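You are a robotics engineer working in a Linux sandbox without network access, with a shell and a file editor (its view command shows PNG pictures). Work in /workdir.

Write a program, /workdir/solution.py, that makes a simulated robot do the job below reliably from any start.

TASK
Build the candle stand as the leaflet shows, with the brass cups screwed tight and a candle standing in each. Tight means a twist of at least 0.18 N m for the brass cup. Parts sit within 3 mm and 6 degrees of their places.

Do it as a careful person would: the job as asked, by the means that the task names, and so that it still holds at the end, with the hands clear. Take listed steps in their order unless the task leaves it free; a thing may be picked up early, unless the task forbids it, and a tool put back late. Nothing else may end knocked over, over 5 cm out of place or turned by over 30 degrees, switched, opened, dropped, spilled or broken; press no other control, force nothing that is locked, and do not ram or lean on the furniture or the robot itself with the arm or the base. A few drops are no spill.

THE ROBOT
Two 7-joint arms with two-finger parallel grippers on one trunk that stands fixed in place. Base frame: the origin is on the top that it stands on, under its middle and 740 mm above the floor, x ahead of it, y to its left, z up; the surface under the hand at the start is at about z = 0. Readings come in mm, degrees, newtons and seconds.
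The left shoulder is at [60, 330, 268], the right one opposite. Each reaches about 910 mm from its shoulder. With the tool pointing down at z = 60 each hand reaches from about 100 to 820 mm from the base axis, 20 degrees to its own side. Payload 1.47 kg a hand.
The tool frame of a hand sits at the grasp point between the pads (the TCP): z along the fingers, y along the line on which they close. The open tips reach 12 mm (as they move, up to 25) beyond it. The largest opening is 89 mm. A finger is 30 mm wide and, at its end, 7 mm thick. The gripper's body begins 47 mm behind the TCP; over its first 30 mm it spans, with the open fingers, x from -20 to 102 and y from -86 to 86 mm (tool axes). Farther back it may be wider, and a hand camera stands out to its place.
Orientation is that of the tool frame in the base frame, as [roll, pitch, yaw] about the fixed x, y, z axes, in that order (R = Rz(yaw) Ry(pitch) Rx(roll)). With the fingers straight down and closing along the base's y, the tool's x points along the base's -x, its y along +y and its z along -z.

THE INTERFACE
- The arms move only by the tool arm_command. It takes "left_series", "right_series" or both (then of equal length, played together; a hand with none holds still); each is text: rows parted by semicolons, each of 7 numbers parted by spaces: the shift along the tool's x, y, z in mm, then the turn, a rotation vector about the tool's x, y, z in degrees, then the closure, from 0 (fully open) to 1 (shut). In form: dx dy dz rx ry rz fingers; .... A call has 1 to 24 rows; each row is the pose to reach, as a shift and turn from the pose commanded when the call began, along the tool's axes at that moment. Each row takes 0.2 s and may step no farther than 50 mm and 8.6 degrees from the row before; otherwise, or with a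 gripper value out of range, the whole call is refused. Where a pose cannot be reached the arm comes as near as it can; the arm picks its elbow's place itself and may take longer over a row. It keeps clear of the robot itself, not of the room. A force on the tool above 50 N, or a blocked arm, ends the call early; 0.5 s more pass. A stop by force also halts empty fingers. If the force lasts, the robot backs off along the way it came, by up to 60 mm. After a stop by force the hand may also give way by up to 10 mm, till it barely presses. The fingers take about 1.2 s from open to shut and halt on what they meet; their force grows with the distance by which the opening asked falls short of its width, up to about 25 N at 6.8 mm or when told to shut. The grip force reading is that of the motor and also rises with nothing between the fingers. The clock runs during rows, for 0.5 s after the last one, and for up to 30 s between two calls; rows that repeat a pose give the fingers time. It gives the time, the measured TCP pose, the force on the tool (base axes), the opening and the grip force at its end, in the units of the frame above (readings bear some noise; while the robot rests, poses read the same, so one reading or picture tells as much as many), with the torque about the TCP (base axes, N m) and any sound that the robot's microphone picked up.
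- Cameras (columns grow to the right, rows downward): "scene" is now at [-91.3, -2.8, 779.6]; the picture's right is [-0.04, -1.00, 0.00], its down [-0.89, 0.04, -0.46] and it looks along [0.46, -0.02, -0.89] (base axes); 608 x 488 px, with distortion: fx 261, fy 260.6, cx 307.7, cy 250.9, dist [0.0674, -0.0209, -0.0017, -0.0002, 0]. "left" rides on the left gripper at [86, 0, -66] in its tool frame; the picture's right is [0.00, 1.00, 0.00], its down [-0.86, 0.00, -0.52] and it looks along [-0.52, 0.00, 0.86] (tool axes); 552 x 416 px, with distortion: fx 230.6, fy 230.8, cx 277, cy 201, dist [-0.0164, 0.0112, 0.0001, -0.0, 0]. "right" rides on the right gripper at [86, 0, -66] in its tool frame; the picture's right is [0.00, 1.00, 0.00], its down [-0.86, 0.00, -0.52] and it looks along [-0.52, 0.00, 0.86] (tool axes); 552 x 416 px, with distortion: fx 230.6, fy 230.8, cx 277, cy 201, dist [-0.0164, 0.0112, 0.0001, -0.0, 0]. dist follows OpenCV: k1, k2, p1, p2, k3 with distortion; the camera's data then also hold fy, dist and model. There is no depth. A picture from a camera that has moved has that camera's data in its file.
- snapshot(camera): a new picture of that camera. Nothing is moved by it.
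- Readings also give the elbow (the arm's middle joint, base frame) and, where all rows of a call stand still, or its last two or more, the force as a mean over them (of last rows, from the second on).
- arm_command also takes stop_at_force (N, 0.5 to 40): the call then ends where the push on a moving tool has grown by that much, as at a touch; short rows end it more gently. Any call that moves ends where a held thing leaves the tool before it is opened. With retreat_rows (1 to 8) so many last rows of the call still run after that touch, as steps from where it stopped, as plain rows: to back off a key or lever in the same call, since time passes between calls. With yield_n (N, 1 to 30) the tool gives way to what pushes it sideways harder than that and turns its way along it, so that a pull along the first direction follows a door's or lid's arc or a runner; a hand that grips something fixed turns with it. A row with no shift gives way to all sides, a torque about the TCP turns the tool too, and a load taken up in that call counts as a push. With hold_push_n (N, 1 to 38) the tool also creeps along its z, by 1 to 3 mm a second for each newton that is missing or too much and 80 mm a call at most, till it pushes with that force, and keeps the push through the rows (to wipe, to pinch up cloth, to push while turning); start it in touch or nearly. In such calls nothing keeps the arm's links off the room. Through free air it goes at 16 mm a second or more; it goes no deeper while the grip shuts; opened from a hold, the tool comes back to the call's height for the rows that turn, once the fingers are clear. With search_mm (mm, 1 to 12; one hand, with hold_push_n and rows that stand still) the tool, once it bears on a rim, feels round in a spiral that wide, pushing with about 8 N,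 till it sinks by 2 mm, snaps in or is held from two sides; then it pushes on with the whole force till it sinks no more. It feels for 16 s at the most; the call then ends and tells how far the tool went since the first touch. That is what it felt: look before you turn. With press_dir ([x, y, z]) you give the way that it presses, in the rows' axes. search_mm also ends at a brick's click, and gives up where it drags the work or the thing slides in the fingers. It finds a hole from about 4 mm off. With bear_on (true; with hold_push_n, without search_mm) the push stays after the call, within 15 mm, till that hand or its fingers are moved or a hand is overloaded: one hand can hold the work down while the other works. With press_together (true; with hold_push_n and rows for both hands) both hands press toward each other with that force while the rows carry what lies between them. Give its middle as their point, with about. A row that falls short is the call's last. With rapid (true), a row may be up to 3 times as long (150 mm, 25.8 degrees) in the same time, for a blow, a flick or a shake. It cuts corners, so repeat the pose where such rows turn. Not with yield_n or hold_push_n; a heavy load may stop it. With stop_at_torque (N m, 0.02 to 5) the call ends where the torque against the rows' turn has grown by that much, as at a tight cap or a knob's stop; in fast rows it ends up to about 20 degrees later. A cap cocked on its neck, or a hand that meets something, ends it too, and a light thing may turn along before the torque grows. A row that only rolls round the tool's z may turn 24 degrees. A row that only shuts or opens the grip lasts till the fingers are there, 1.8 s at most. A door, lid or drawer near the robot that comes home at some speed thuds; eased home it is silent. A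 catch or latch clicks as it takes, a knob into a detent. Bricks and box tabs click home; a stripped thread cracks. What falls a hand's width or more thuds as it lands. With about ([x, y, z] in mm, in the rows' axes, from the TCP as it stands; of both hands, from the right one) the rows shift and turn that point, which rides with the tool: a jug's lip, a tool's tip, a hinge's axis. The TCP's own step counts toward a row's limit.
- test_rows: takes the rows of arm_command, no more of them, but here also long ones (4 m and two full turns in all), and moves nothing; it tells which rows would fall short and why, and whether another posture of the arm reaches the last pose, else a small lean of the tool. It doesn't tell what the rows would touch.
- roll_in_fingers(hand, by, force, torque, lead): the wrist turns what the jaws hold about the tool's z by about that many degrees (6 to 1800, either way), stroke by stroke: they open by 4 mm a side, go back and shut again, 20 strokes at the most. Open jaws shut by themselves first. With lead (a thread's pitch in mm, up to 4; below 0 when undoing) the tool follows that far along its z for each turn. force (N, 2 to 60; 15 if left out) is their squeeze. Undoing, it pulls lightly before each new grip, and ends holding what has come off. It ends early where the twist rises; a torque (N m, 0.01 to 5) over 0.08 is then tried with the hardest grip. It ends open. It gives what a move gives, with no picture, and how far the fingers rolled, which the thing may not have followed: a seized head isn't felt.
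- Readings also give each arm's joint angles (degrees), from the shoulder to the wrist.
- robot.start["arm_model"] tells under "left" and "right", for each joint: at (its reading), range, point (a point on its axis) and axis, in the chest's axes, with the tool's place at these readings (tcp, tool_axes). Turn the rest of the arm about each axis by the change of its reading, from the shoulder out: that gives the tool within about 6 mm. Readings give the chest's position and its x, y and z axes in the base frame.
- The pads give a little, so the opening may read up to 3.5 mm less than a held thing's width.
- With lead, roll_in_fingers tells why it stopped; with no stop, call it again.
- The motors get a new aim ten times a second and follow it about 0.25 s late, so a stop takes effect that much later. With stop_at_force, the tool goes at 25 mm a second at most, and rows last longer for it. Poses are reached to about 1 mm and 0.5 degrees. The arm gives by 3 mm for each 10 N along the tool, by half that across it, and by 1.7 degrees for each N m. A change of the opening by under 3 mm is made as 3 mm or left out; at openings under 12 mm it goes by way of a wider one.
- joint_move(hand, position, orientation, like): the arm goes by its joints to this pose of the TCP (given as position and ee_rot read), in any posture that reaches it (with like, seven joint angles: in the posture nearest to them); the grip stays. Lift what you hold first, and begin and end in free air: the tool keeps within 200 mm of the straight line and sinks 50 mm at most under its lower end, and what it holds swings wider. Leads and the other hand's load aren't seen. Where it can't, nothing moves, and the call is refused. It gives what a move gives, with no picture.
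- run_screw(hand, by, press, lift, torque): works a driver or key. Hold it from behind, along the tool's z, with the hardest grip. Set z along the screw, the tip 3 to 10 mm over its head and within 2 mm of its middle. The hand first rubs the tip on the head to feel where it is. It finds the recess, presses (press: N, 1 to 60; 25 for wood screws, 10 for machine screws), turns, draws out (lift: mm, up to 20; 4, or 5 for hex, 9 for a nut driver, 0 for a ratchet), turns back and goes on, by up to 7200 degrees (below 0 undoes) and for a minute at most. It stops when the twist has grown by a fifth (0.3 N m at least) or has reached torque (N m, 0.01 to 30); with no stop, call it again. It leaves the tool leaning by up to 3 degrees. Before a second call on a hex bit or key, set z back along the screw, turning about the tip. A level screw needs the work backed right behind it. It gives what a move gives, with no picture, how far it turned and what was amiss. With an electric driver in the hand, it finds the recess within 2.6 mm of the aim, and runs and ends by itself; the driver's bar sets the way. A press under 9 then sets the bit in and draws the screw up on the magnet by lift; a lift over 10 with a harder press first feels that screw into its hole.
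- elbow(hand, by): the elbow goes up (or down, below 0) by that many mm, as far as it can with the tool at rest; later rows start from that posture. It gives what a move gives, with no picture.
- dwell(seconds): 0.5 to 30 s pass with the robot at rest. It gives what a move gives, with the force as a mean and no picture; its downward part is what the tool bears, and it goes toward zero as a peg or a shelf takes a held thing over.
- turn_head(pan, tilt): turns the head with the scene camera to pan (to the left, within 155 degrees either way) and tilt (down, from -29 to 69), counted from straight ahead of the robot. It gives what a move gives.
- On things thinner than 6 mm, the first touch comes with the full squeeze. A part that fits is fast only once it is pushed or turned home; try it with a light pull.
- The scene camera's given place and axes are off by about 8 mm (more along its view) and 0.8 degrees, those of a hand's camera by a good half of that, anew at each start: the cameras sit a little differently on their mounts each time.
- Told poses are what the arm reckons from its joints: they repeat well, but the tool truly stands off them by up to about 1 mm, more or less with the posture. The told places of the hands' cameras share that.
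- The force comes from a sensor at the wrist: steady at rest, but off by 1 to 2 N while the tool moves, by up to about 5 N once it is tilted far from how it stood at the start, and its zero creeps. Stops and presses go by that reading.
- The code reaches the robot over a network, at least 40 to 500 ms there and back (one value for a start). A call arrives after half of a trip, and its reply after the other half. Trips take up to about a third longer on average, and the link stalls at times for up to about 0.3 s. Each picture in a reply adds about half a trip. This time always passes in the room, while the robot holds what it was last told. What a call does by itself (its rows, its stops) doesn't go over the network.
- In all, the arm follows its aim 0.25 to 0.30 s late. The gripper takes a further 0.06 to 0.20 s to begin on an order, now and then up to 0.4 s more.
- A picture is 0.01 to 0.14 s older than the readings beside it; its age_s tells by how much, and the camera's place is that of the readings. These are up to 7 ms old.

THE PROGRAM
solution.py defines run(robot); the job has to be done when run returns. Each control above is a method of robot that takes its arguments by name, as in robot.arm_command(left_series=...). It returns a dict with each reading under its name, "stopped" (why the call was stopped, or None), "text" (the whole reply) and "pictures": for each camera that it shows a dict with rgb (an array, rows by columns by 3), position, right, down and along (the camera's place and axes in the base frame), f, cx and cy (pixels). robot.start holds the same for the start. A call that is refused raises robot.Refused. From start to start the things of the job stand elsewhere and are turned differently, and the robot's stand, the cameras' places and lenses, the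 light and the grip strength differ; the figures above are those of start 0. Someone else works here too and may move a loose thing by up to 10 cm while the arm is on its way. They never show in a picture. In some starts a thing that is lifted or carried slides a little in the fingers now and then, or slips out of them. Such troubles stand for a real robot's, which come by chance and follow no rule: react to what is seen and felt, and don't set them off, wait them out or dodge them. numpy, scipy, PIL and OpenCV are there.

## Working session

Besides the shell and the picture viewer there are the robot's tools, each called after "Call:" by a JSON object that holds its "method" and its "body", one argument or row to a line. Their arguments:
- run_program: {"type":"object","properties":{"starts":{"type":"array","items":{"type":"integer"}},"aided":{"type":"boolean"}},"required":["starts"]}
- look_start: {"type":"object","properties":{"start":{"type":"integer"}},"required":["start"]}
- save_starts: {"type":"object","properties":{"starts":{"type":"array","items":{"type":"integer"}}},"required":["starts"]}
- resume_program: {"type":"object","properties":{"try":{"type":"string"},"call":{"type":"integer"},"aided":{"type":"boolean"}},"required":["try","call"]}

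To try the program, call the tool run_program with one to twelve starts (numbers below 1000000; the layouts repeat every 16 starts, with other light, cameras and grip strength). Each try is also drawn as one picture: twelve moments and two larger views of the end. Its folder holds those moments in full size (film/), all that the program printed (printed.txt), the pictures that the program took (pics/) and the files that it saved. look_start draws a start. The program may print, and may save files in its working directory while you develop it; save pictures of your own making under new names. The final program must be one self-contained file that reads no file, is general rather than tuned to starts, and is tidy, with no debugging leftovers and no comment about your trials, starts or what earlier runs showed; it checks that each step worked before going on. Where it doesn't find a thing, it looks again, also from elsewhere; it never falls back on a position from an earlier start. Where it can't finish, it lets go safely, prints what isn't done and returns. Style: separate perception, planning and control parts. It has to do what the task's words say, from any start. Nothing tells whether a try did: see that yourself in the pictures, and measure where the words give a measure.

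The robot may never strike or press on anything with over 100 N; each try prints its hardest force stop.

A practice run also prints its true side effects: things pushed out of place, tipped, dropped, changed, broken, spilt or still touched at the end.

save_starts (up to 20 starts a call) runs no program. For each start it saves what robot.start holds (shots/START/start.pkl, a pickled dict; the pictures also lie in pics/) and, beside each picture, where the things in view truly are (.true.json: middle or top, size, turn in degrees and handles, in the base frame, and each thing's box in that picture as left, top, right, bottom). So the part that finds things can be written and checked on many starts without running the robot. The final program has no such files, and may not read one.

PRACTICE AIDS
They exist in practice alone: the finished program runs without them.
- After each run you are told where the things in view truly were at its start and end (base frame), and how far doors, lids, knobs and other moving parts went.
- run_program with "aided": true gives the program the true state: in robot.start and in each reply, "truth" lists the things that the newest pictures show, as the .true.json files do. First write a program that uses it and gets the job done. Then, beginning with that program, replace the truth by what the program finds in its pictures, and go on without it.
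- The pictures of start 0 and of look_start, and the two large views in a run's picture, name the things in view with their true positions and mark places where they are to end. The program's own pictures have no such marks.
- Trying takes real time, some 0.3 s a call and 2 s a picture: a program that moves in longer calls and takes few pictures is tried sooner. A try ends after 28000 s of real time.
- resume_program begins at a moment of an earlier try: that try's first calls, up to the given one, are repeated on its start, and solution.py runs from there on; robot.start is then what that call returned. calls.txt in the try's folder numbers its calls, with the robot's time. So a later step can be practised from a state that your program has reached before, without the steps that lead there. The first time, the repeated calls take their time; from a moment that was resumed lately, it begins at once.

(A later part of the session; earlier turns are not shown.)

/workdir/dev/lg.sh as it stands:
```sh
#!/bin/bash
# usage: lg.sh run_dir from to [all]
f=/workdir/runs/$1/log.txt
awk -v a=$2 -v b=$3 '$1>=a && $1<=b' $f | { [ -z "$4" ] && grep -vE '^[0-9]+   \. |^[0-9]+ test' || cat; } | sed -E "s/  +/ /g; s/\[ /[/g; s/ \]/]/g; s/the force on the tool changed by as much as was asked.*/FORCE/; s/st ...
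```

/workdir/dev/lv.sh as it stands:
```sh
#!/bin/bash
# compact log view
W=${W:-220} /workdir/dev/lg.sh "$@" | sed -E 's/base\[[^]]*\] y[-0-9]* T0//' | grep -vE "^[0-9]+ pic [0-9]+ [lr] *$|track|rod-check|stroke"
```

Call:
{"method": "run_program", "body": {
  "starts": [18,21,23,29,28,32,35,46,47,33,38,43],
  "aided": true
}}

```text
start 18: the program ran to its end; ended at 819 s after 448 calls; force stops 0; side effects: none; picture: runs/014_start18/film.png
truly, at the start (base frame, mm): candle stand base middle [302.0, -74.0, 83.0], turned -90.0 degrees; pine knob middle [396.0, 72.0, 26.0], turned 129.0 degrees; white ball middle [543.0, -94.0, 27.0], turned -160.0 degrees; pine knob middle [376.0, 189.0, 26.0], turned -16.0 degrees; grey disc middle [200.0, -61.0, 15.0], turned -112.0 degrees; white ball middle [352.0, -410.0, 27.0], turned 30.0 degrees; grey disc middle [304.0, 304.0, 19.0], turned -115.0 degrees; pine knob middle [248.0, 158.0, 26.0], turned -179.0 degrees; white ball middle [95.0, -244.0, 18.0], turned -172.0 degrees; red candle middle [507.0, -304.0, 68.0], turned -90.0 degrees; red candle middle [507.0, -364.0, 68.0], turned -90.0 degrees; red candle middle [507.0, -424.0, 68.0], turned -90.0 degrees; brass cup middle [504.0, -256.0, 27.0], turned 73.0 degrees; brass cup middle [510.0, 63.0, 27.0], turned 64.0 degrees; brass cup middle [434.0, -59.0, 27.0], turned 28.0 degrees; candle stand work board middle [387.0, -74.0, 15.0], turned -90.0 degrees
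truly, at the end (base frame, mm): candle stand base middle [303.0, -74.0, 83.0], turned -90.0 degrees; pine knob middle [304.0, 25.0, 54.0], turned 114.0 degrees; white ball middle [304.0, 26.0, 89.0], turned 81.0 degrees; pine knob middle [303.0, -174.0, 54.0], turned -49.0 degrees; grey disc middle [304.0, -75.0, 137.0], turned -173.0 degrees; white ball middle [303.0, -174.0, 89.0], turned 70.0 degrees; grey disc middle [303.0, -74.0, 81.0], turned -144.0 degrees; pine knob middle [304.0, -74.0, 54.0], turned 155.0 degrees; white ball middle [303.0, -75.0, 109.0], turned 173.0 degrees; red candle middle [303.0, -175.0, 178.0], turned -91.0 degrees; red candle middle [303.0, -74.0, 218.0], turned -45.0 degrees; red candle middle [304.0, 26.0, 178.0], turned 14.0 degrees; brass cup middle [303.0, -74.0, 165.0], turned 39.0 degrees; brass cup middle [304.0, 26.0, 125.0], turned 63.0 degrees; brass cup middle [303.0, -174.0, 125.0], turned -4.0 degrees
t 819 wall 1853 cpu 81|122 the knob is not where it was|129 the knob is not where it was

start 21: the program ran to its end; ended at 739 s after 496 calls; force stops 0; side effects: none; picture: runs/014_start21/film.png
truly, at the start (base frame, mm): candle stand base middle [238.0, -5.0, 83.0], turned 112.0 degrees; pine knob middle [463.0, 176.0, 26.0], turned 7.0 degrees; white ball middle [458.0, -23.0, 27.0], turned 157.0 degrees; pine knob middle [419.0, 277.0, 26.0], turned -102.0 degrees; grey disc middle [249.0, -292.0, 19.0], turned 61.0 degrees; white ball middle [552.0, -458.0, 27.0], turned 72.0 degrees; grey disc middle [144.0, 210.0, 10.0], turned -8.0 degrees; pine knob middle [199.0, 319.0, 21.0], turned 65.0 degrees; white ball middle [263.0, -417.0, 27.0], turned 162.0 degrees; red candle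 middle [507.0, -254.0, 68.0], turned -90.0 degrees; red candle middle [507.0, -314.0, 68.0], turned -90.0 degrees; red candle middle [507.0, -374.0, 68.0], turned -90.0 degrees; brass cup middle [526.0, -170.0, 27.0], turned -134.0 degrees; brass cup middle [482.0, 50.0, 27.0], turned -139.0 degrees; brass cup middle [530.0, -18.0, 27.0], turned -159.0 degrees; candle stand work board middle [387.0, -24.0, 15.0], turned -90.0 degrees
truly, at the end (base frame, mm): candle stand base middle [238.0, -6.0, 83.0], turned 94.0 degrees; pine knob middle [245.0, -106.0, 54.0], turned -47.0 degrees; white ball middle [245.0, -106.0, 89.0], turned 132.0 degrees; pine knob middle [232.0, 93.0, 54.0], turned -141.0 degrees; grey disc middle [238.0, -6.0, 81.0], turned 100.0 degrees; white ball middle [232.0, 93.0, 89.0], turned 149.0 degrees; grey disc middle [238.0, -6.0, 137.0], turned 24.0 degrees; pine knob middle [238.0, -7.0, 54.0], turned -4.0 degrees; white ball middle [238.0, -7.0, 109.0], turned -117.0 degrees; red candle middle [245.0, -106.0, 178.0], turned -86.0 degrees; red candle middle [238.0, -6.0, 218.0], turned -26.0 degrees; red candle middle [232.0, 93.0, 178.0], turned 18.0 degrees; brass cup middle [238.0, -6.0, 165.0], turned 137.0 degrees; brass cup middle [245.0, -106.0, 125.0], turned 163.0 degrees; brass cup middle [232.0, 93.0, 125.0], turned 94.0 degrees
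t 739 wall 1652 cpu 83|190 the knob does not lie as it seemed to

start 23: the program ran to its end; ended at 763 s after 459 calls; force stops 0; side effects: none; picture: runs/014_start23/film.png
truly, at the start (base frame, mm): candle stand base middle [252.0, 76.0, 83.0], turned -90.0 degrees; pine knob middle [425.0, 155.0, 26.0], turned 6.0 degrees; white ball middle [447.0, -93.0, 27.0], turned 28.0 degrees; pine knob middle [374.0, 396.0, 26.0], turned 167.0 degrees; grey disc middle [103.0, 22.0, 10.0], turned 58.0 degrees; white ball middle [402.0, -207.0, 27.0], turned -21.0 degrees; grey disc middle [250.0, 337.0, 19.0], turned 149.0 degrees; pine knob middle [113.0, 180.0, 17.0], turned 66.0 degrees; white ball middle [62.0, -146.0, 18.0], turned 110.0 degrees; red candle middle [457.0, -154.0, 68.0], turned -90.0 degrees; red candle middle [457.0, -214.0, 68.0], turned -90.0 degrees; red candle middle [457.0, -274.0, 68.0], turned -90.0 degrees; brass cup middle [371.0, 251.0, 27.0], turned -158.0 degrees; brass cup middle [365.0, -36.0, 27.0], turned 163.0 degrees; brass cup middle [447.0, 94.0, 27.0], turned 42.0 degrees; candle stand leaflet middle [624.0, 95.0, 133.0], turned -90.0 degrees
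truly, at the end (base frame, mm): candle stand base middle [253.0, 75.0, 83.0], turned -90.0 degrees; pine knob middle [253.0, -25.0, 54.0], turned -11.0 degrees; white ball middle [252.0, -25.0, 89.0], turned -3.0 degrees; pine knob middle [254.0, 174.0, 54.0], turned 99.0 degrees; grey disc middle [254.0, 74.0, 137.0], turned 72.0 degrees; white ball middle [254.0, 174.0, 89.0], turned 113.0 degrees; grey disc middle [254.0, 74.0, 81.0], turned 96.0 degrees; pine knob middle [254.0, 74.0, 54.0], turned 93.0 degrees; white ball middle [254.0, 75.0, 109.0], turned 49.0 degrees; red candle middle [253.0, -25.0, 178.0], turned -75.0 degrees; red candle middle [254.0, 174.0, 178.0], turned -60.0 degrees; red candle middle [254.0, 74.0, 218.0], turned -45.0 degrees; brass cup middle [253.0, 75.0, 165.0], turned 138.0 degrees; brass cup middle [253.0, -25.0, 125.0], turned 159.0 degrees; brass cup middle [254.0, 175.0, 125.0], turned 82.0 degrees
t 763 wall 1830 cpu 77

start 29: the program ran to its end; ended at 822 s after 458 calls; force stops 0; side effects: none; picture: runs/014_start29/film.png
truly, at the start (base frame, mm): candle stand base middle [238.0, -37.0, 83.0], turned 66.0 degrees; pine knob middle [497.0, 8.0, 26.0], turned 0.0 degrees; white ball middle [381.0, -44.0, 27.0], turned -83.0 degrees; pine knob middle [340.0, 355.0, 26.0], turned 129.0 degrees; grey disc middle [223.0, -398.0, 19.0], turned -30.0 degrees; white ball middle [359.0, -337.0, 27.0], turned 8.0 degrees; grey disc middle [55.0, 85.0, 10.0], turned -100.0 degrees; pine knob middle [255.0, 256.0, 26.0], turned 168.0 degrees; white ball middle [297.0, -422.0, 27.0], turned 77.0 degrees; red candle middle [509.0, -254.0, 68.0], turned -90.0 degrees; red candle middle [510.0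, -314.0, 68.0], turned -90.0 degrees; red candle middle [510.0, -374.0, 68.0], turned -90.0 degrees; brass cup middle [450.0, -131.0, 27.0], turned -40.0 degrees; brass cup middle [541.0, -107.0, 27.0], turned -156.0 degrees; brass cup middle [535.0, 72.0, 27.0], turned 136.0 degrees; candle stand work board middle [389.0, -24.0, 15.0], turned -90.0 degrees
truly, at the end (base frame, mm): candle stand base middle [238.0, -38.0, 83.0], turned 88.0 degrees; pine knob middle [234.0, -138.0, 54.0], turned -8.0 degrees; white ball middle [235.0, -138.0, 89.0], turned -98.0 degrees; pine knob middle [241.0, 62.0, 54.0], turned 68.0 degrees; grey disc middle [237.0, -38.0, 137.0], turned 44.0 degrees; white ball middle [240.0, 63.0, 89.0], turned 58.0 degrees; grey disc middle [237.0, -38.0, 81.0], turned -83.0 degrees; pine knob middle [238.0, -38.0, 54.0], turned 112.0 degrees; white ball middle [238.0, -38.0, 109.0], turned 151.0 degrees; red candle middle [240.0, 62.0, 178.0], turned -65.0 degrees; red candle middle [238.0, -38.0, 218.0], turned -31.0 degrees; red candle middle [235.0, -137.0, 178.0], turned -1.0 degrees; brass cup middle [235.0, -138.0, 125.0], turned -87.0 degrees; brass cup middle [238.0, -38.0, 165.0], turned 78.0 degrees; brass cup middle [241.0, 62.0, 125.0], turned -64.0 degrees
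t 822 wall 1779 cpu 71

start 28: the program ran to its end; ended at 814 s after 461 calls; force stops 0; side effects: none; picture: runs/014_start28/film.png
truly, at the start (base frame, mm): candle stand base middle [268.0, 49.0, 83.0], turned 70.0 degrees; pine knob middle [406.0, 212.0, 26.0], turned -54.0 degrees; white ball middle [502.0, -104.0, 27.0], turned 44.0 degrees; pine knob middle [422.0, 327.0, 26.0], turned 106.0 degrees; grey disc middle [264.0, -306.0, 19.0], turned -170.0 degrees; white ball middle [406.0, -222.0, 27.0], turned 70.0 degrees; pine knob middle [151.0, 250.0, 17.0], turned 120.0 degrees; white ball middle [88.0, -51.0, 18.0], turned -67.0 degrees; red candle middle [512.0, -196.0, 68.0], turned -90.0 degrees; red candle middle [512.0, -256.0, 68.0], turned -90.0 degrees; red candle middle [512.0, -316.0, 68.0], turned -90.0 degrees; brass cup middle [421.0, -65.0, 27.0], turned -89.0 degrees; brass cup middle [473.0, 164.0, 27.0], turned -19.0 degrees; brass cup middle [491.0, 7.0, 27.0], turned 40.0 degrees; candle stand work board middle [391.0, 33.0, 15.0], turned -90.0 degrees; candle stand leaflet middle [682.0, 26.0, 133.0], turned -90.0 degrees
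truly, at the end (base frame, mm): candle stand base middle [269.0, 49.0, 83.0], turned 70.0 degrees; pine knob middle [302.0, 143.0, 54.0], turned -68.0 degrees; white ball middle [235.0, -45.0, 89.0], turned 25.0 degrees; pine knob middle [235.0, -45.0, 54.0], turned 48.0 degrees; grey disc middle [268.0, 49.0, 81.0], turned -122.0 degrees; white ball middle [303.0, 142.0, 89.0], turned 96.0 degrees; grey disc middle [268.0, 49.0, 137.0], turned -93.0 degrees; pine knob middle [268.0, 49.0, 54.0], turned 130.0 degrees; white ball middle [269.0, 49.0, 109.0], turned -49.0 degrees; red candle middle [235.0, -45.0, 178.0], turned -80.0 degrees; red candle middle [269.0, 49.0, 218.0], turned -50.0 degrees; red candle middle [302.0, 143.0, 178.0], turned -57.0 degrees; brass cup middle [269.0, 49.0, 165.0], turned -117.0 degrees; brass cup middle [235.0, -45.0, 125.0], turned -86.0 degrees; brass cup middle [302.0, 143.0, 125.0], turned 19.0 degrees
t 814 wall 1743 cpu 80|317 the disc on the middle rod is not in its place

start 32: the program ran to its end; ended at 649 s after 448 calls; force stops 0; side effects: none; picture: runs/014_start32/film.png
truly, at the start (base frame, mm): candle stand base middle [306.0, 33.0, 83.0], turned -91.0 degrees; pine knob middle [441.0, 206.0, 26.0], turned 90.0 degrees; white ball middle [445.0, -123.0, 27.0], turned -44.0 degrees; pine knob middle [375.0, 378.0, 26.0], turned -29.0 degrees; grey disc middle [204.0, -231.0, 16.0], turned -90.0 degrees; white ball middle [375.0, -365.0, 27.0], turned 177.0 degrees; grey disc middle [279.0, 242.0, 19.0], turned 176.0 degrees; pine knob middle [163.0, -64.0, 17.0], turned 148.0 degrees; white ball middle [112.0, 86.0, 19.0], turned -120.0 degrees; red candle middle [509.0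, -199.0, 68.0], turned -91.0 degrees; red candle middle [508.0, -259.0, 68.0], turned -91.0 degrees; red candle middle [508.0, -319.0, 68.0], turned -91.0 degrees; brass cup middle [423.0, 137.0, 27.0], turned 108.0 degrees; brass cup middle [485.0, 97.0, 27.0], turned 8.0 degrees; brass cup middle [513.0, 184.0, 27.0], turned -174.0 degrees; candle stand leaflet middle [682.0, 26.0, 133.0], turned -90.0 degrees
truly, at the end (base frame, mm): candle stand base middle [306.0, 32.0, 83.0], turned -91.0 degrees; pine knob middle [305.0, -68.0, 54.0], turned 83.0 degrees; white ball middle [305.0, -68.0, 89.0], turned -15.0 degrees; pine knob middle [307.0, 32.0, 54.0], turned -79.0 degrees; grey disc middle [306.0, 32.0, 137.0], turned -106.0 degrees; white ball middle [307.0, 132.0, 89.0], turned -120.0 degrees; grey disc middle [306.0, 32.0, 81.0], turned 160.0 degrees; pine knob middle [307.0, 132.0, 54.0], turned 167.0 degrees; white ball middle [306.0, 33.0, 109.0], turned 149.0 degrees; red candle middle [305.0, -67.0, 178.0], turned -91.0 degrees; red candle middle [307.0, 132.0, 178.0], turned -76.0 degrees; red candle middle [306.0, 32.0, 218.0], turned -31.0 degrees; brass cup middle [305.0, -68.0, 125.0], turned 61.0 degrees; brass cup middle [307.0, 132.0, 125.0], turned -35.0 degrees; brass cup middle [306.0, 32.0, 165.0], turned 105.0 degrees
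t 649 wall 1478 cpu 70|478 the cup is not where it was|483 the cup is not where it was

start 35: the program ran to its end; ended at 797 s after 443 calls; force stops 0; side effects: none; picture: runs/014_start35/film.png
truly, at the start (base frame, mm): candle stand base middle [305.0, -105.0, 83.0], turned -7.0 degrees; pine knob middle [349.0, 187.0, 26.0], turned -61.0 degrees; white ball middle [473.0, -203.0, 27.0], turned 13.0 degrees; pine knob middle [375.0, 292.0, 26.0], turned 51.0 degrees; grey disc middle [205.0, -354.0, 17.0], turned 61.0 degrees; white ball middle [419.0, -403.0, 27.0], turned 9.0 degrees; grey disc middle [204.0, 47.0, 16.0], turned -61.0 degrees; pine knob middle [100.0, 43.0, 17.0], turned 153.0 degrees; white ball middle [303.0, -370.0, 27.0], turned -163.0 degrees; red candle middle [507.0, -254.0, 68.0], turned -90.0 degrees; red candle middle [507.0, -314.0, 68.0], turned -90.0 degrees; red candle middle [507.0, -374.0, 68.0], turned -90.0 degrees; brass cup middle [487.0, 115.0, 27.0], turned -167.0 degrees; brass cup middle [377.0, -212.0, 27.0], turned -111.0 degrees; brass cup middle [507.0, -84.0, 27.0], turned -128.0 degrees; candle stand work board middle [387.0, -24.0, 15.0], turned -90.0 degrees
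truly, at the end (base frame, mm): candle stand base middle [305.0, -106.0, 83.0], turned -9.0 degrees; pine knob middle [405.0, -122.0, 54.0], turned -65.0 degrees; white ball middle [305.0, -106.0, 109.0], turned -21.0 degrees; pine knob middle [206.0, -90.0, 54.0], turned -19.0 degrees; grey disc middle [305.0, -106.0, 137.0], turned 92.0 degrees; white ball middle [404.0, -122.0, 89.0], turned 71.0 degrees; grey disc middle [305.0, -107.0, 81.0], turned -36.0 degrees; pine knob middle [305.0, -107.0, 54.0], turned 145.0 degrees; white ball middle [207.0, -91.0, 89.0], turned -91.0 degrees; red candle middle [207.0, -91.0, 178.0], turned -69.0 degrees; red candle middle [305.0, -106.0, 218.0], turned -44.0 degrees; red candle middle [404.0, -122.0, 178.0], turned -24.0 degrees; brass cup middle [404.0, -121.0, 125.0], turned -142.0 degrees; brass cup middle [206.0, -91.0, 125.0], turned -124.0 degrees; brass cup middle [305.0, -106.0, 165.0], turned -153.0 degrees
t 797 wall 1828 cpu 70

start 46: the program ran to its end; ended at 698 s after 465 calls; force stops 0; side effects: none; picture: runs/014_start46/film.png
truly, at the start (base frame, mm): candle stand base middle [178.0, -32.0, 79.0], turned -90.0 degrees; pine knob middle [535.0, 120.0, 26.0], turned -40.0 degrees; white ball middle [354.0, -127.0, 27.0], turned 18.0 degrees; pine knob middle [400.0, 307.0, 26.0], turned 129.0 degrees; grey disc middle [307.0, -19.0, 19.0], turned -124.0 degrees; white ball middle [435.0, -348.0, 27.0], turned -90.0 degrees; grey disc middle [327.0, 170.0, 19.0], turned 47.0 degrees; pine knob middle [88.0, 119.0, 17.0], turned -4.0 degrees; white ball middle [334.0, 69.0, 27.0], turned 52.0 degrees; red candle middle [509.0, -259.0, 68.0], turned -90.0 degrees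; red candle middle [508.0, -319.0, 68.0], turned -90.0 degrees; red candle middle [508.0, -379.0, 68.0], turned -90.0 degrees; brass cup middle [494.0, -4.0, 27.0], turned 179.0 degrees; brass cup middle [537.0, -70.0, 27.0], turned 119.0 degrees; brass cup middle [397.0, -48.0, 27.0], turned 97.0 degrees; candle stand work board middle [391.0, -28.0, 15.0], turned -90.0 degrees
truly, at the end (base frame, mm): candle stand base middle [233.0, -31.0, 83.0], turned -90.0 degrees; pine knob middle [234.0, 69.0, 54.0], turned 64.0 degrees; white ball middle [232.0, -131.0, 89.0], turned 0.0 degrees; pine knob middle [232.0, -131.0, 54.0], turned 56.0 degrees; grey disc middle [234.0, -31.0, 137.0], turned -65.0 degrees; white ball middle [233.0, -31.0, 109.0], turned 131.0 degrees; grey disc middle [232.0, -31.0, 81.0], turned 48.0 degrees; pine knob middle [232.0, -31.0, 54.0], turned -6.0 degrees; white ball middle [233.0, 69.0, 89.0], turned 41.0 degrees; red candle middle [232.0, -131.0, 178.0], turned -91.0 degrees; red candle middle [233.0, -31.0, 218.0], turned -31.0 degrees; red candle middle [234.0, 69.0, 178.0], turned 13.0 degrees; brass cup middle [232.0, -131.0, 125.0], turned 134.0 degrees; brass cup middle [233.0, -31.0, 165.0], turned -3.0 degrees; brass cup middle [234.0, 69.0, 125.0], turned 79.0 degrees
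t 698 wall 1545 cpu 71|169 the right hand cannot get at the knob that way|213 the ball is not where it was|249 the ball is not where it was

start 47: the program ran to its end; ended at 623 s after 433 calls; force stops 0; side effects: none; picture: runs/014_start47/film.png
truly, at the start (base frame, mm): candle stand base middle [316.0, -26.0, 83.0], turned -90.0 degrees; pine knob middle [513.0, -100.0, 26.0], turned -9.0 degrees; white ball middle [475.0, -189.0, 27.0], turned 174.0 degrees; pine knob middle [368.0, 317.0, 26.0], turned -164.0 degrees; grey disc middle [218.0, -339.0, 19.0], turned 41.0 degrees; white ball middle [561.0, -419.0, 27.0], turned -86.0 degrees; grey disc middle [313.0, 195.0, 19.0], turned 3.0 degrees; pine knob middle [154.0, 220.0, 17.0], turned 42.0 degrees; white ball middle [130.0, -87.0, 18.0], turned 23.0 degrees; red candle middle [507.0, -254.0, 68.0], turned -90.0 degrees; red candle middle [507.0, -314.0, 68.0], turned -90.0 degrees; red candle middle [507.0, -374.0, 68.0], turned -90.0 degrees; brass cup middle [496.0, 50.0, 27.0], turned -143.0 degrees; brass cup middle [397.0, 12.0, 27.0], turned -147.0 degrees; brass cup middle [444.0, -56.0, 27.0], turned 44.0 degrees; candle stand work board middle [387.0, -24.0, 15.0], turned -90.0 degrees
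truly, at the end (base frame, mm): candle stand base middle [318.0, -27.0, 83.0], turned -90.0 degrees; pine knob middle [318.0, -127.0, 54.0], turned -31.0 degrees; white ball middle [318.0, 73.0, 89.0], turned -96.0 degrees; pine knob middle [318.0, 73.0, 54.0], turned 149.0 degrees; grey disc middle [317.0, -27.0, 137.0], turned 83.0 degrees; white ball middle [318.0, -26.0, 109.0], turned 36.0 degrees; grey disc middle [317.0, -27.0, 81.0], turned -12.0 degrees; pine knob middle [318.0, -27.0, 54.0], turned 27.0 degrees; white ball middle [317.0, -127.0, 89.0], turned 41.0 degrees; red candle middle [318.0, -127.0, 178.0], turned -90.0 degrees; red candle middle [318.0, -27.0, 218.0], turned -45.0 degrees; red candle middle [318.0, 73.0, 178.0], turned 15.0 degrees; brass cup middle [318.0, 73.0, 125.0], turned -159.0 degrees; brass cup middle [318.0, -27.0, 165.0], turned 147.0 degrees; brass cup middle [317.0, -127.0, 125.0], turned 42.0 degrees
t 623 wall 1470 cpu 66

start 33: the program ran to its end; ended at 719 s after 477 calls; force stops 0; side effects: none; picture: runs/014_start33/film.png
truly, at the start (base frame, mm): candle stand base middle [139.0, 16.0, 81.0], turned -107.0 degrees; pine knob middle [336.0, -111.0, 26.0], turned 5.0 degrees; white ball middle [431.0, -128.0, 27.0], turned 12.0 degrees; pine knob middle [352.0, 239.0, 26.0], turned 131.0 degrees; grey disc middle [243.0, -316.0, 19.0], turned 46.0 degrees; white ball middle [393.0, -270.0, 27.0], turned 170.0 degrees; grey disc middle [223.0, 361.0, 19.0], turned 39.0 degrees; pine knob middle [-22.0, 102.0, 17.0], turned 74.0 degrees; white ball middle [269.0, -93.0, 27.0], turned 18.0 degrees; red candle middle [457.0, -254.0, 68.0], turned -90.0 degrees; red candle middle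 [457.0, -314.0, 68.0], turned -90.0 degrees; red candle middle [457.0, -374.0, 68.0], turned -90.0 degrees; brass cup middle [374.0, 80.0, 27.0], turned -151.0 degrees; brass cup middle [419.0, 192.0, 27.0], turned 81.0 degrees; brass cup middle [433.0, -26.0, 27.0], turned 158.0 degrees; candle stand leaflet middle [632.0, -24.0, 133.0], turned -90.0 degrees
truly, at the end (base frame, mm): candle stand base middle [180.0, 15.0, 83.0], turned -95.0 degrees; pine knob middle [172.0, -84.0, 54.0], turned -10.0 degrees; white ball middle [188.0, 114.0, 89.0], turned 52.0 degrees; pine knob middle [188.0, 115.0, 54.0], turned 142.0 degrees; grey disc middle [180.0, 15.0, 81.0], turned 113.0 degrees; white ball middle [180.0, 15.0, 109.0], turned 72.0 degrees; grey disc middle [179.0, 15.0, 137.0], turned -40.0 degrees; pine knob middle [180.0, 14.0, 54.0], turned -95.0 degrees; white ball middle [172.0, -85.0, 89.0], turned 1.0 degrees; red candle middle [171.0, -84.0, 178.0], turned -65.0 degrees; red candle middle [180.0, 15.0, 218.0], turned -20.0 degrees; red candle middle [188.0, 115.0, 178.0], turned 25.0 degrees; brass cup middle [172.0, -85.0, 125.0], turned -142.0 degrees; brass cup middle [180.0, 15.0, 165.0], turned 68.0 degrees; brass cup middle [188.0, 115.0, 125.0], turned 166.0 degrees
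t 719 wall 1677 cpu 73|450 the fingers did not close properly on the cup

start 38: the program ran to its end; ended at 789 s after 451 calls; force stops 0; side effects: none; picture: runs/014_start38/film.png
truly, at the start (base frame, mm): candle stand base middle [194.0, 23.0, 81.0], turned 66.0 degrees; pine knob middle [472.0, 65.0, 26.0], turned 88.0 degrees; white ball middle [536.0, -90.0, 27.0], turned 100.0 degrees; pine knob middle [420.0, 270.0, 26.0], turned 24.0 degrees; grey disc middle [273.0, -359.0, 19.0], turned 105.0 degrees; white ball middle [476.0, -448.0, 27.0], turned -41.0 degrees; grey disc middle [300.0, 330.0, 19.0], turned 35.0 degrees; pine knob middle [223.0, 268.0, 26.0], turned 28.0 degrees; white ball middle [142.0, -198.0, 18.0], turned -170.0 degrees; red candle middle [514.0, -249.0, 68.0], turned -90.0 degrees; red candle middle [514.0, -309.0, 68.0], turned -90.0 degrees; red candle middle [515.0, -369.0, 68.0], turned -90.0 degrees; brass cup middle [416.0, 140.0, 27.0], turned -118.0 degrees; brass cup middle [393.0, -219.0, 27.0], turned 133.0 degrees; brass cup middle [525.0, -152.0, 27.0], turned 162.0 degrees; candle stand work board middle [392.0, -20.0, 15.0], turned -90.0 degrees
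truly, at the end (base frame, mm): candle stand base middle [236.0, 23.0, 83.0], turned 84.0 degrees; pine knob middle [227.0, -77.0, 54.0], turned 49.0 degrees; white ball middle [246.0, 123.0, 89.0], turned -158.0 degrees; pine knob middle [246.0, 122.0, 54.0], turned -19.0 degrees; grey disc middle [237.0, 23.0, 137.0], turned 178.0 degrees; white ball middle [227.0, -77.0, 89.0], turned -2.0 degrees; grey disc middle [236.0, 23.0, 81.0], turned -30.0 degrees; pine knob middle [236.0, 23.0, 54.0], turned -34.0 degrees; white ball middle [237.0, 23.0, 109.0], turned 170.0 degrees; red candle middle [226.0, -76.0, 178.0], turned -80.0 degrees; red candle middle [236.0, 23.0, 218.0], turned -20.0 degrees; red candle middle [246.0, 122.0, 178.0], turned 24.0 degrees; brass cup middle [226.0, -77.0, 125.0], turned -171.0 degrees; brass cup middle [246.0, 122.0, 125.0], turned 171.0 degrees; brass cup middle [236.0, 23.0, 165.0], turned 78.0 degrees
t 789 wall 1746 cpu 76

start 43: the program ran to its end; ended at 408 s after 256 calls; force stops 0; side effects: none; picture: runs/014_start43/film.png
truly, at the start (base frame, mm): candle stand base middle [324.0, -166.0, 83.0], turned 79.0 degrees; pine knob middle [457.0, 35.0, 26.0], turned 116.0 degrees; white ball middle [475.0, -90.0, 27.0], turned -83.0 degrees; pine knob middle [429.0, 201.0, 26.0], turned 131.0 degrees; grey disc middle [131.0, -137.0, 10.0], turned 9.0 degrees; white ball middle [419.0, -371.0, 27.0], turned -19.0 degrees; grey disc middle [161.0, 28.0, 10.0], turned 50.0 degrees; pine knob middle [82.0, 119.0, 17.0], turned -28.0 degrees; white ball middle [176.0, -340.0, 19.0], turned 138.0 degrees; red candle middle [507.0, -254.0, 68.0], turned -90.0 degrees; red candle middle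 [507.0, -314.0, 68.0], turned -90.0 degrees; red candle middle [507.0, -374.0, 68.0], turned -90.0 degrees; brass cup middle [406.0, 108.0, 27.0], turned 12.0 degrees; brass cup middle [546.0, 55.0, 27.0], turned -69.0 degrees; brass cup middle [526.0, -167.0, 27.0], turned -173.0 degrees; candle stand work board middle [387.0, -24.0, 15.0], turned -90.0 degrees
truly, at the end (base frame, mm): candle stand base middle [324.0, -166.0, 83.0], turned 78.0 degrees; pine knob middle [344.0, -68.0, 54.0], turned 83.0 degrees; white ball middle [305.0, -264.0, 89.0], turned -107.0 degrees; pine knob middle [304.0, -264.0, 54.0], turned 69.0 degrees; grey disc middle [131.0, -137.0, 10.0], turned 9.0 degrees; white ball middle [344.0, -68.0, 89.0], turned 75.0 degrees; grey disc middle [324.0, -166.0, 81.0], turned 7.0 degrees; pine knob middle [324.0, -166.0, 54.0], turned -18.0 degrees; white ball middle [176.0, -340.0, 19.0], turned 138.0 degrees; red candle middle [507.0, -254.0, 68.0], turned -90.0 degrees; red candle middle [507.0, -314.0, 68.0], turned -90.0 degrees; red candle middle [507.0, -374.0, 68.0], turned -90.0 degrees; brass cup middle [406.0, 108.0, 27.0], turned 12.0 degrees; brass cup middle [546.0, 55.0, 27.0], turned -69.0 degrees; brass cup middle [526.0, -167.0, 27.0], turned -173.0 degrees; candle stand work board middle [387.0, -24.0, 15.0], turned -90.0 degrees
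ABORTED
t 408 wall 742 cpu 73|147 the right hand cannot get at the knob that way|290 the ball does not lie as it seemed to|298 the right hand cannot get at the ball that way|308 the left hand cannot get at the ball that way|311 the left hand cannot get at the ball that way|317 the left hand cannot get at the ball that way|322 the left hand cannot get at the ball that way|326 the left hand cannot get at the ball that way
```

```bash
cd /workdir; W=260 dev/lv.sh 014_start43 280 410 | grep -vE "best q" | head -70; W=260 dev/lv.sh 014_start43 135 150 all
```

```text
280 lower: rest -0.2 of 64.0 False
283 pic 50 r  disc[324, -166, 81] y7 T0 knob[324, -166, 54] y-18 T0
283 SEATED disc on the middle rod 1.3
283 FETCH ball [175.8 -340. 18.8] tilt 54 right cost 28.5 lean 32 pitch 82 [4. 0. 17.7] False
288 pic 51 r  ball[176, -340, 19] y138 T100
288 refit ball [175.6 -339.8 18.9] [-0.2 0.2 0.] tilt 54/54 e 0.84 q 0.82
290 pic 52 r  ball[176, -340, 19] y138 T100
290 refit ball [176.5 -340. 18.9] [0.9 -0.2 0.] tilt 54/77 e 0.78 q 0.68
290 SETBACK the ball does not lie as it seemed to
292 FETCH ball [176.5 -340. 18.9] tilt 77 right cost 29.8 lean 26 pitch 82 [-4. 0. 17.7] False
298 SETBACK the right hand cannot get at the ball that way
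298 FETCH ball [176.5 -340. 18.9] tilt 77 left cost 43.3 lean 36 pitch 68 [-4. 0. 12.7] False
308 SETBACK the left hand cannot get at the ball that way
308 FETCH ball [176.5 -340. 18.9] tilt 77 left cost 49.4 lean 13 pitch 90 [0. 0. 16.7] False
311 SETBACK the left hand cannot get at the ball that way
311 FETCH ball [176.5 -340. 18.9] tilt 77 left cost 56.2 lean 13 pitch 90 [0. 0. 16.7] False
317 SETBACK the left hand cannot get at the ball that way
317 FETCH ball [176.5 -340. 18.9] tilt 77 left cost 62.2 lean 32 pitch 75 [4. 0. 18.7] False
320 REFUSED it found no way there; nothing moved [78. 19.9 0. 101.7 27.6 32.6 103.5]
321 REFUSED it found no way there; nothing moved [78. 19.9 0. 101.7 27.6 32.6 103.5]
322 REFUSED it found no way there; nothing moved [78. 19.9 0. 101.7 27.6 32.6 103.5]
322 SETBACK the left hand cannot get at the ball that way
322 FETCH ball [176.5 -340. 18.9] tilt 77 left cost 68.0 lean 15 pitch 90 [0. 0. 20.1] False
326 SETBACK the left hand cannot get at the ball that way
326 FETCH ball [176.5 -340. 18.9] tilt 77 left cost 73.5 lean 15 pitch 90 [-0. 0. 20.1] False
330 REFUSED it found no way there; nothing moved [76.6 30.3 -0. 79.1 9.4 58.8 -151.]
332 REFUSED it found no way there; nothing moved [76.6 30.3 -0. 79.1 9.4 58.8 -151.]
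334 REFUSED it found no way there; nothing moved [76.6 30.3 -0. 79.1 9.4 58.8 -151.]
334 SETBACK the left hand cannot get at the ball that way
334 SETBACK no ball was found that a hand can take
378 find_stand [0.82, 0.82] [323.8 -165.7 36.4] 0.1
378 WORLD stand [323.8 -165.7 37.] tilt 0.0 missing [] ball[176 -340 19] T54 q0.90 disc[132 -136 10] T0 q0.92 cup[406 108 27] T0 q0.97 cup[526 -167 28] T0 q0.90 cup[546 55 27] T0 q0.88 candle[507 -254 68] T0 q0.87 candle[507 -373 68] T0 q0.84 candle[507 -313 6
378 FETCH ball [176. -340.1 19.2] tilt 54 right cost 28.7 lean 32 pitch 82 [4. 0. 16.7] False
389 pic 65 r  ball[176, -340, 19] y138 T100
389 refit ball [175.7 -340.1 19.2] [-0.3 -0.1 0.] tilt 54/54 e 0.84 q 0.83
391 pic 66 r  ball[176, -340, 19] y138 T100
391 refit ball [176.7 -340.1 19.2] [1. -0. 0.] tilt 54/78 e 0.78 q 0.68
391 SETBACK the ball does not lie as it seemed to
394 FETCH ball [176.7 -340.1 19.2] tilt 78 left cost 32.0 lean 42 pitch 60 [-4. 0. 12.7] True
401 SETBACK the left hand cannot get at the ball that way
401 FETCH ball [176.7 -340.1 19.2] tilt 78 left cost 48.8 lean 12 pitch 90 [0. 0. 16.7] False
405 REFUSED it found no way there; nothing moved [76.7 38. -0. 65.3 10.7 70.3 -59.6]
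406 REFUSED it found no way there; nothing moved [76.7 38. -0. 65.3 10.7 70.3 -59.6]
408 REFUSED it found no way there; nothing moved [76.7 38. -0. 65.3 10.7 70.3 -59.6]
408 SETBACK the left hand cannot get at the ball that way
136 . 68 arm_c l [344.0, -68.1, 77.9] w 35.3 F [-0.3, -0.1, -0.2] q [44 16 11 124 -5 40 2] {force: 4, yield_n: 2}
136 lower: rest -0.9 of 64.0 False
137 . 69 arm_c l [344.0, -68.2, 78.0] w 49.7 F [-0.2, -0.1, -0.1] q [44 16 11 124 -5 40 2] 
138 . 70 arm_c l [344.0, -67.7, 185.7] w 49.7 F [-0.5, 0.1, -0.2] q [43 6 12 117 -2 57 -1] 
138 pic 26 l  knob[344, -68, 54] y83 T0
138 best q 0.75 0.1847388862145399
138 SEATED knob on the outer rod 0.2
139 . 72 arm_c l [344.0, -67.5, 200.7] w 49.7 F [-0.6, 0.1, -0.2] q [43 5 12 116 -2 59 -1] 
139 FETCH knob [81.6 120.3 17.] tilt 0 right cost 6.6 lean 0 pitch 0 [0. 0. 9.6] True
142 . 73 joint l [450.7, 399.6, 449.9] w 49.7 F [-0.2, -0.1, -0.5] q [-8 -11 -1 92 0 99 -10] 
145 . 74 joint r [300.3, -5.4, 340.3] w 88.7 F [0.1, 0.2, 0.5] q [52 -14 2 114 0 81 -7] 
145 REFUSED it found no way there; nothing moved [87.3 -3.5 0. 120.6 -0. 62.9 -2.7]
146 . 75 joint r [230.8, 63.7, 284.5] w 88.7 F [-0.2, 0.2, 0.3] q [64 -9 2 118 0 72 6] 
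146 REFUSED it found no way there; nothing moved [87.3 -3.5 0. 120.6 -0. 62.9 -2.7]
147 . 76 joint r [156.3, 92.1, 257.9] w 88.7 F [0.0, 0.2, 0.3] q [74 -8 3 121 0 68 17] 
147 REFUSED it found no way there; nothing moved [87.3 -3.5 0. 120.6 -0. 62.9 -2.7]
147 SETBACK the right hand cannot get at the knob that way
147 FETCH knob [81.6 120.3 17.] tilt 0 left cost 8.1 lean 7 pitch 7 [-1.1 0. 11.7] True
```

```bash
cd /workdir; W=230 dev/lv.sh 014_start28 292 335; echo; W=230 dev/lv.sh 014_start33 436 462 all
```

```text
302 pic 47 r  disc[270, 48, 212] y-126 T1 knob[268, 49, 54] y130 T0
302 held disc [2.3 0.3 17.7] [2.3 0.3 -0.3] pitch 7.6/9.7 q 0.93 at [271. 48.6 211.9] w 45.6 47.6
304 pic 48 r  disc[268, 45, 192] y-126 T2 knob[268, 49, 54] y130 T0
304 held disc [1.2 0.6 17.8] [-1.1 0.3 0.1] pitch 9.7/9.0 q 0.90 at [268.7 45.4 191.1] w 45.6 47.6
309 engage 5.2
309 pic 49 r  disc[268, 48, 161] y-126 T1 knob[268, 49, 54] y130 T0
309 held disc [1.6 0.4 17.7] [0.4 -0.2 -0.1] pitch 9.0/9.5 q 0.95 at [269. 48. 160.8] w 45.6 47.6
309 off [0.8 -0.6]
314 lower: rest 0.0 of 66.0 False
317 pic 50 r  disc[268, 49, 81] y-122 T0 knob[268, 49, 54] y130 T0
317 best q 0.50 None
317 SETBACK the disc on the middle rod is not in its place
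317 pic 51 r  disc[268, 49, 81] y-122 T0 knob[268, 49, 54] y130 T0
317 best q 0.50 None

437 . 271 joint l [450.6, 400.0, 450.6] w 42.5 F [-0.1, 0.4, -0.3] q [-6 -11 -3 92 -1 99 -9] 
440 . 272 joint r [434.4, -27.3, 230.6] w 52.3 F [-0.1, 0.6, -0.2] q [29 2 11 114 -1 64 -5] 
440 test every row is in reach
442 . 273 arm_c r [433.0, -25.9, 230.4] w 47.2 F [-0.5, 0.7, -0.2] q [29 2 11 114 -1 64 -5] 
442 pic 71 r  cup[433, -26, 27] y158 T0
442 refit cup [432.1 -26.1 26.9] [-1.3 0.1 -0.] tilt 0/0 e 0.86 q 0.91
443 . 275 arm_c r [432.0, -25.7, 104.6] w 47.2 F [-0.5, 0.0, 0.2] q [29 12 11 124 -3 44 -3] 
443 pic 72 r  cup[433, -26, 27] y158 T0
443 refit cup [431.8 -25.8 27.] [-0.4 0.3 0.] tilt 0/0 e 0.85 q 0.96
446 . 277 arm_c r [432.2, -26.2, 49.9] w 47.2 F [-0.4, 0.5, 0.2] q [29 19 10 126 -6 36 -2] {force: 6}
448 . 278 arm_c r [431.4, -26.0, 50.2] w 0.0 F [-0.3, 0.5, 0.3] q [29 18 10 126 -6 36 -2] 
450 . 279 arm_c r [431.5, -26.0, 50.1] w 46.8 F [-0.3, 0.4, 0.3] q [29 18 10 126 -6 36 -2] 
450 SETBACK the fingers did not close properly on the cup
451 . 280 arm_c r [431.6, -25.7, 200.1] w 46.8 F [-0.4, -0.1, 0.0] q [28 4 12 117 -1 59 -5] 
451 best q 0.50 None
451 noticed cup [426.9 49.8 27.1] tilt 0 q 0.91
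451 FETCH cup [426.9 49.8 27.1] tilt 0 right cost 0.5 lean 0 pitch 0 [0. 0. 22.6] True
454 . 282 joint r [427.1, 49.7, 229.5] w 46.8 F [-0.3, 0.1, -0.1] q [44 11 2 103 0 66 1] 
454 test every row is in reach
455 . 283 arm_c r [426.7, 49.5, 229.5] w 46.8 F [-0.2, 0.0, 0.0] q [44 11 2 103 0 66 1] 
455 pic 74 r  cup[428, 50, 27] y158 T0
455 refit cup [426.9 49.8 27.] [-0. -0.1 -0.] tilt 0/0 e 0.85 q 0.88
457 . 285 arm_c r [427.0, 50.1, 104.6] w 46.8 F [0.0, 0.0, 0.2] q [44 20 3 113 -1 48 2] 
457 pic 75 r  cup[428, 50, 27] y158 T0
457 refit cup [426.9 49.9 27.1] [-0. 0.1 0.] tilt 0/0 e 0.84 q 0.97
460 . 287 arm_c r [426.8, 49.5, 49.8] w 46.8 F [-0.1, -0.1, 0.2] q [44 26 3 115 -2 40 2] {force: 6}
461 . 288 arm_c r [427.0, 49.3, 50.6] w 28.5 F [0.2, -1.2, 1.5] q [44 25 3 115 -2 40 2] 
```

```bash
cd /workdir; W=300 dev/lv.sh 014_start43 283 327 all | grep -v "best q"; W=300 dev/lv.sh 013_start27 280 400 | grep -E "FETCH|SETB|refit|REF|held"
```

```text
283 . 161 arm_c r [323.6, -166.5, 211.0] w 61.6 F [-0.3, 0.2, 0.2] q [32 -31 0 148 0 63 -2] 
283 pic 50 r  disc[324, -166, 81] y7 T0 knob[324, -166, 54] y-18 T0
283 SEATED disc on the middle rod 1.3
283 FETCH ball [175.8 -340. 18.8] tilt 54 right cost 28.5 lean 32 pitch 82 [4. 0. 17.7] False
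286 . 163 joint r [180.7, -354.6, 230.2] w 61.6 F [0.0, 0.4, 0.1] q [-16 -44 0 152 2 103 -18] 
286 test every row is in reach
288 . 164 arm_c r [180.8, -355.0, 230.3] w 58.3 F [-0.1, 0.4, 0.3] q [-16 -43 0 152 2 103 -18] 
288 pic 51 r  ball[176, -340, 19] y138 T100
288 refit ball [175.6 -339.8 18.9] [-0.2 0.2 0.] tilt 54/54 e 0.84 q 0.82
290 . 166 arm_c r [180.2, -355.3, 89.2] w 58.3 F [-0.4, 0.4, 0.3] q [-16 -28 -1 168 2 72 -20] 
290 pic 52 r  ball[176, -340, 19] y138 T100
290 refit ball [176.5 -340. 18.9] [0.9 -0.2 0.] tilt 54/77 e 0.78 q 0.68
290 SETBACK the ball does not lie as it seemed to
291 . 168 arm_c r [179.9, -366.7, 143.3] w 58.3 F [0.0, 0.4, 0.1] q [-17 -37 -2 163 0 85 -20] 
292 . 169 arm_c r [179.5, -366.4, 200.4] w 58.3 F [0.0, 0.1, 0.5] q [-17 -42 -2 156 0 97 -20] 
292 FETCH ball [176.5 -340. 18.9] tilt 77 right cost 29.8 lean 26 pitch 82 [-4. 0. 17.7] False
298 . 170 joint r [190.9, -351.6, 230.5] w 58.3 F [-0.2, 0.2, 0.3] q [0 -48 -1 154 -5 100 135] 
298 test right hand would fall short: row 2 (row 2: the arm would meet the robots body; short by 29.0 mm and 0.0 degrees; no clear posture reaches the last pose from here; it does with the tool turned by [19.
298 SETBACK the right hand cannot get at the ball that way
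298 FETCH ball [176.5 -340. 18.9] tilt 77 left cost 43.3 lean 36 pitch 68 [-4. 0. 12.7] False
303 . 171 joint r [450.3, -400.5, 450.0] w 58.3 F [0.0, 0.3, -0.1] q [-9 -11 -1 92 0 99 -10] 
305 . 172 joint l [485.8, 266.9, 449.6] w 51.7 F [-0.3, 0.1, -0.3] q [0 -4 8 85 1 100 -12] 
308 . 173 joint l [180.0, -337.0, 229.9] w 51.7 F [0.0, 0.6, -0.9] q [70 30 1 85 40 54 -83] 
308 test left hand would fall short: row 1, 2 (row 1: the arm would meet the robots body; short by 18.0 mm and 0.0 degrees; another posture of the arm reaches the last pose)
308 SETBACK the left hand cannot get at the ball that way
308 FETCH ball [176.5 -340. 18.9] tilt 77 left cost 49.4 lean 13 pitch 90 [0. 0. 16.7] False
311 . 174 joint l [179.8, -337.1, 229.9] w 51.7 F [-0.2, 0.1, -0.3] q [75 37 1 67 11 69 -61] 
311 test left hand would fall short: row 1, 2 (row 1: the arm would meet the other arm; short by 138.0 mm and 0.0 degrees; no clear posture reaches the last pose from here)
311 SETBACK the left hand cannot get at the ball that way
311 FETCH ball [176.5 -340. 18.9] tilt 77 left cost 56.2 lean 13 pitch 90 [0. 0. 16.7] False
315 . 175 joint l [280.8, -172.2, 251.0] w 51.7 F [-0.5, -0.1, -0.4] q [66 15 0 95 0 71 46] 
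317 . 176 joint l [179.8, -337.1, 230.5] w 51.7 F [-0.3, 0.1, -0.4] q [78 38 -2 66 13 70 118] 
317 test left hand would fall short: row 1, 2 (row 1: the arm would meet the other arm; short by 138.0 mm and 0.0 degrees; another posture of the arm reaches the last pose)
317 SETBACK the left hand cannot get at the ball that way
317 FETCH ball [176.5 -340. 18.9] tilt 77 left cost 62.2 lean 32 pitch 75 [4. 0. 18.7] False
320 . 177 joint l [280.0, -172.3, 250.8] w 51.7 F [-0.5, -0.2, -0.6] q [66 14 0 95 0 70 126] 
320 REFUSED it found no way there; nothing moved [78. 19.9 0. 101.7 27.6 32.6 103.5]
321 . 178 joint l [223.4, -177.8, 240.8] w 51.7 F [-0.8, -0.1, -0.3] q [70 12 3 100 -1 68 133] 
321 REFUSED it found no way there; nothing moved [78. 19.9 0. 101.7 27.6 32.6 103.5]
322 . 179 joint l [194.9, -180.9, 236.3] w 51.7 F [-0.3, -0.1, -0.3] q [72 11 4 102 -1 67 136] 
322 REFUSED it found no way there; nothing moved [78. 19.9 0. 101.7 27.6 32.6 103.5]
322 SETBACK the left hand cannot get at the ball that way
322 FETCH ball [176.5 -340. 18.9] tilt 77 left cost 68.0 lean 15 pitch 90 [0. 0. 20.1] False
326 . 180 joint l [187.5, -326.0, 230.2] w 51.7 F [0.1, 0.3, -0.6] q [77 30 -1 79 10 59 29] 
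326 test left hand would fall short: row 2 (row 2: the arm would meet the robots body; short by 6.0 mm and 0.0 degrees; no clear posture reaches the last pose from here; it does with the tool turned by [-11.0
326 SETBACK the left hand cannot get at the ball that way
326 FETCH ball [176.5 -340. 18.9] tilt 77 left cost 73.5 lean 15 pitch 90 [-0. 0. 20.1] False
284 SETBACK the left hand cannot get at the ball that way
284 FETCH ball [175.9 -340.9 19.3] tilt 81 left cost 46.1 lean 9 pitch 90 [0. 0. 15.2] False
291 SETBACK the left hand cannot get at the ball that way
291 FETCH ball [175.9 -340.9 19.3] tilt 81 left cost 51.9 lean 9 pitch 90 [-0. 0. 20.1] False
295 refit ball [175.8 -341.3 19.3] [-0.1 -0.4 0.] tilt 81/81 e 0.98 q 0.97
298 refit ball [176.1 -341.7 19.3] [0.3 -0.4 0.] tilt 81/81 e 0.95 q 0.94
305 held ball [-1.1 0.3 22.1] [-0.7 0.3 1.7] pitch 90.0/90.0 q 0.86 at [181.7 -335.3 208.8] w 36.0 36.0
324 FETCH ball [306.2 74.1 28.6] tilt 60 right cost 6.3 lean 30 pitch 30 [0. 0. 12.7] True
331 refit ball [306.3 75.5 28.6] [0.1 1.4 0.] tilt 60/60 e 0.95 q 0.94
333 refit ball [306.7 75.4 28.7] [0.5 -0.1 0.] tilt 60/60 e 0.92 q 0.92
344 held ball [0.3 0.3 12.7] [0.9 0.3 -0.4] pitch 30.0/30.0 q 0.63 at [325.8 -166.6 218.5] w 39.6 39.6
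346 held ball [-0.4 0.4 13.] [-0.7 0.1 0.3] pitch 30.0/30.0 q 0.63 at [324.3 -167.7 198.5] w 39.6 39.6
350 held ball [0.2 0.5 12.7] [0.5 0.1 -0.3] pitch 30.0/30.0 q 0.70 at [325. -166.6 168.] w 39.6 39.6
356 FETCH disc [130.4 -137.5 10.] tilt 0 right cost 6.6 lean 7 pitch 7 [-0. 0. 17.7] True
361 refit disc [130.5 -137.6 10.] [0.1 -0.1 0.] tilt 0/0 e 0.90 q 0.99
363 refit disc [131.1 -137. 10.2] [0.6 0.6 0.1] tilt 0/0 e 0.92 q 0.95
374 held disc [0.3 0.5 17.6] [0.8 0.5 -0.2] pitch 7.4/7.7 q 0.91 at [324.6 -167.8 212.2] w 46.8 46.8
375 held disc [-0.1 0.8 17.6] [-0.4 0.3 -0.] pitch 7.7/7.5 q 0.92 at [323.4 -167.5 190.7] w 46.8 46.8
380 held disc [0.2 0.8 17.5] [0.2 0. -0.1] pitch 7.5/7.6 q 0.84 at [324.3 -167. 160.6] w 46.8 46.8
384 FETCH cup [405.2 107.1 27.] tilt 0 left cost 1.7 lean 0 pitch 0 [0. 0. 22.6] True
391 refit cup [405.3 106.9 27.] [0.1 -0.1 0.] tilt 0/0 e 0.89 q 0.90
393 refit cup [405.7 107.1 27.1] [0.3 0.1 0.1] tilt 0/0 e 0.91 q 0.99
```

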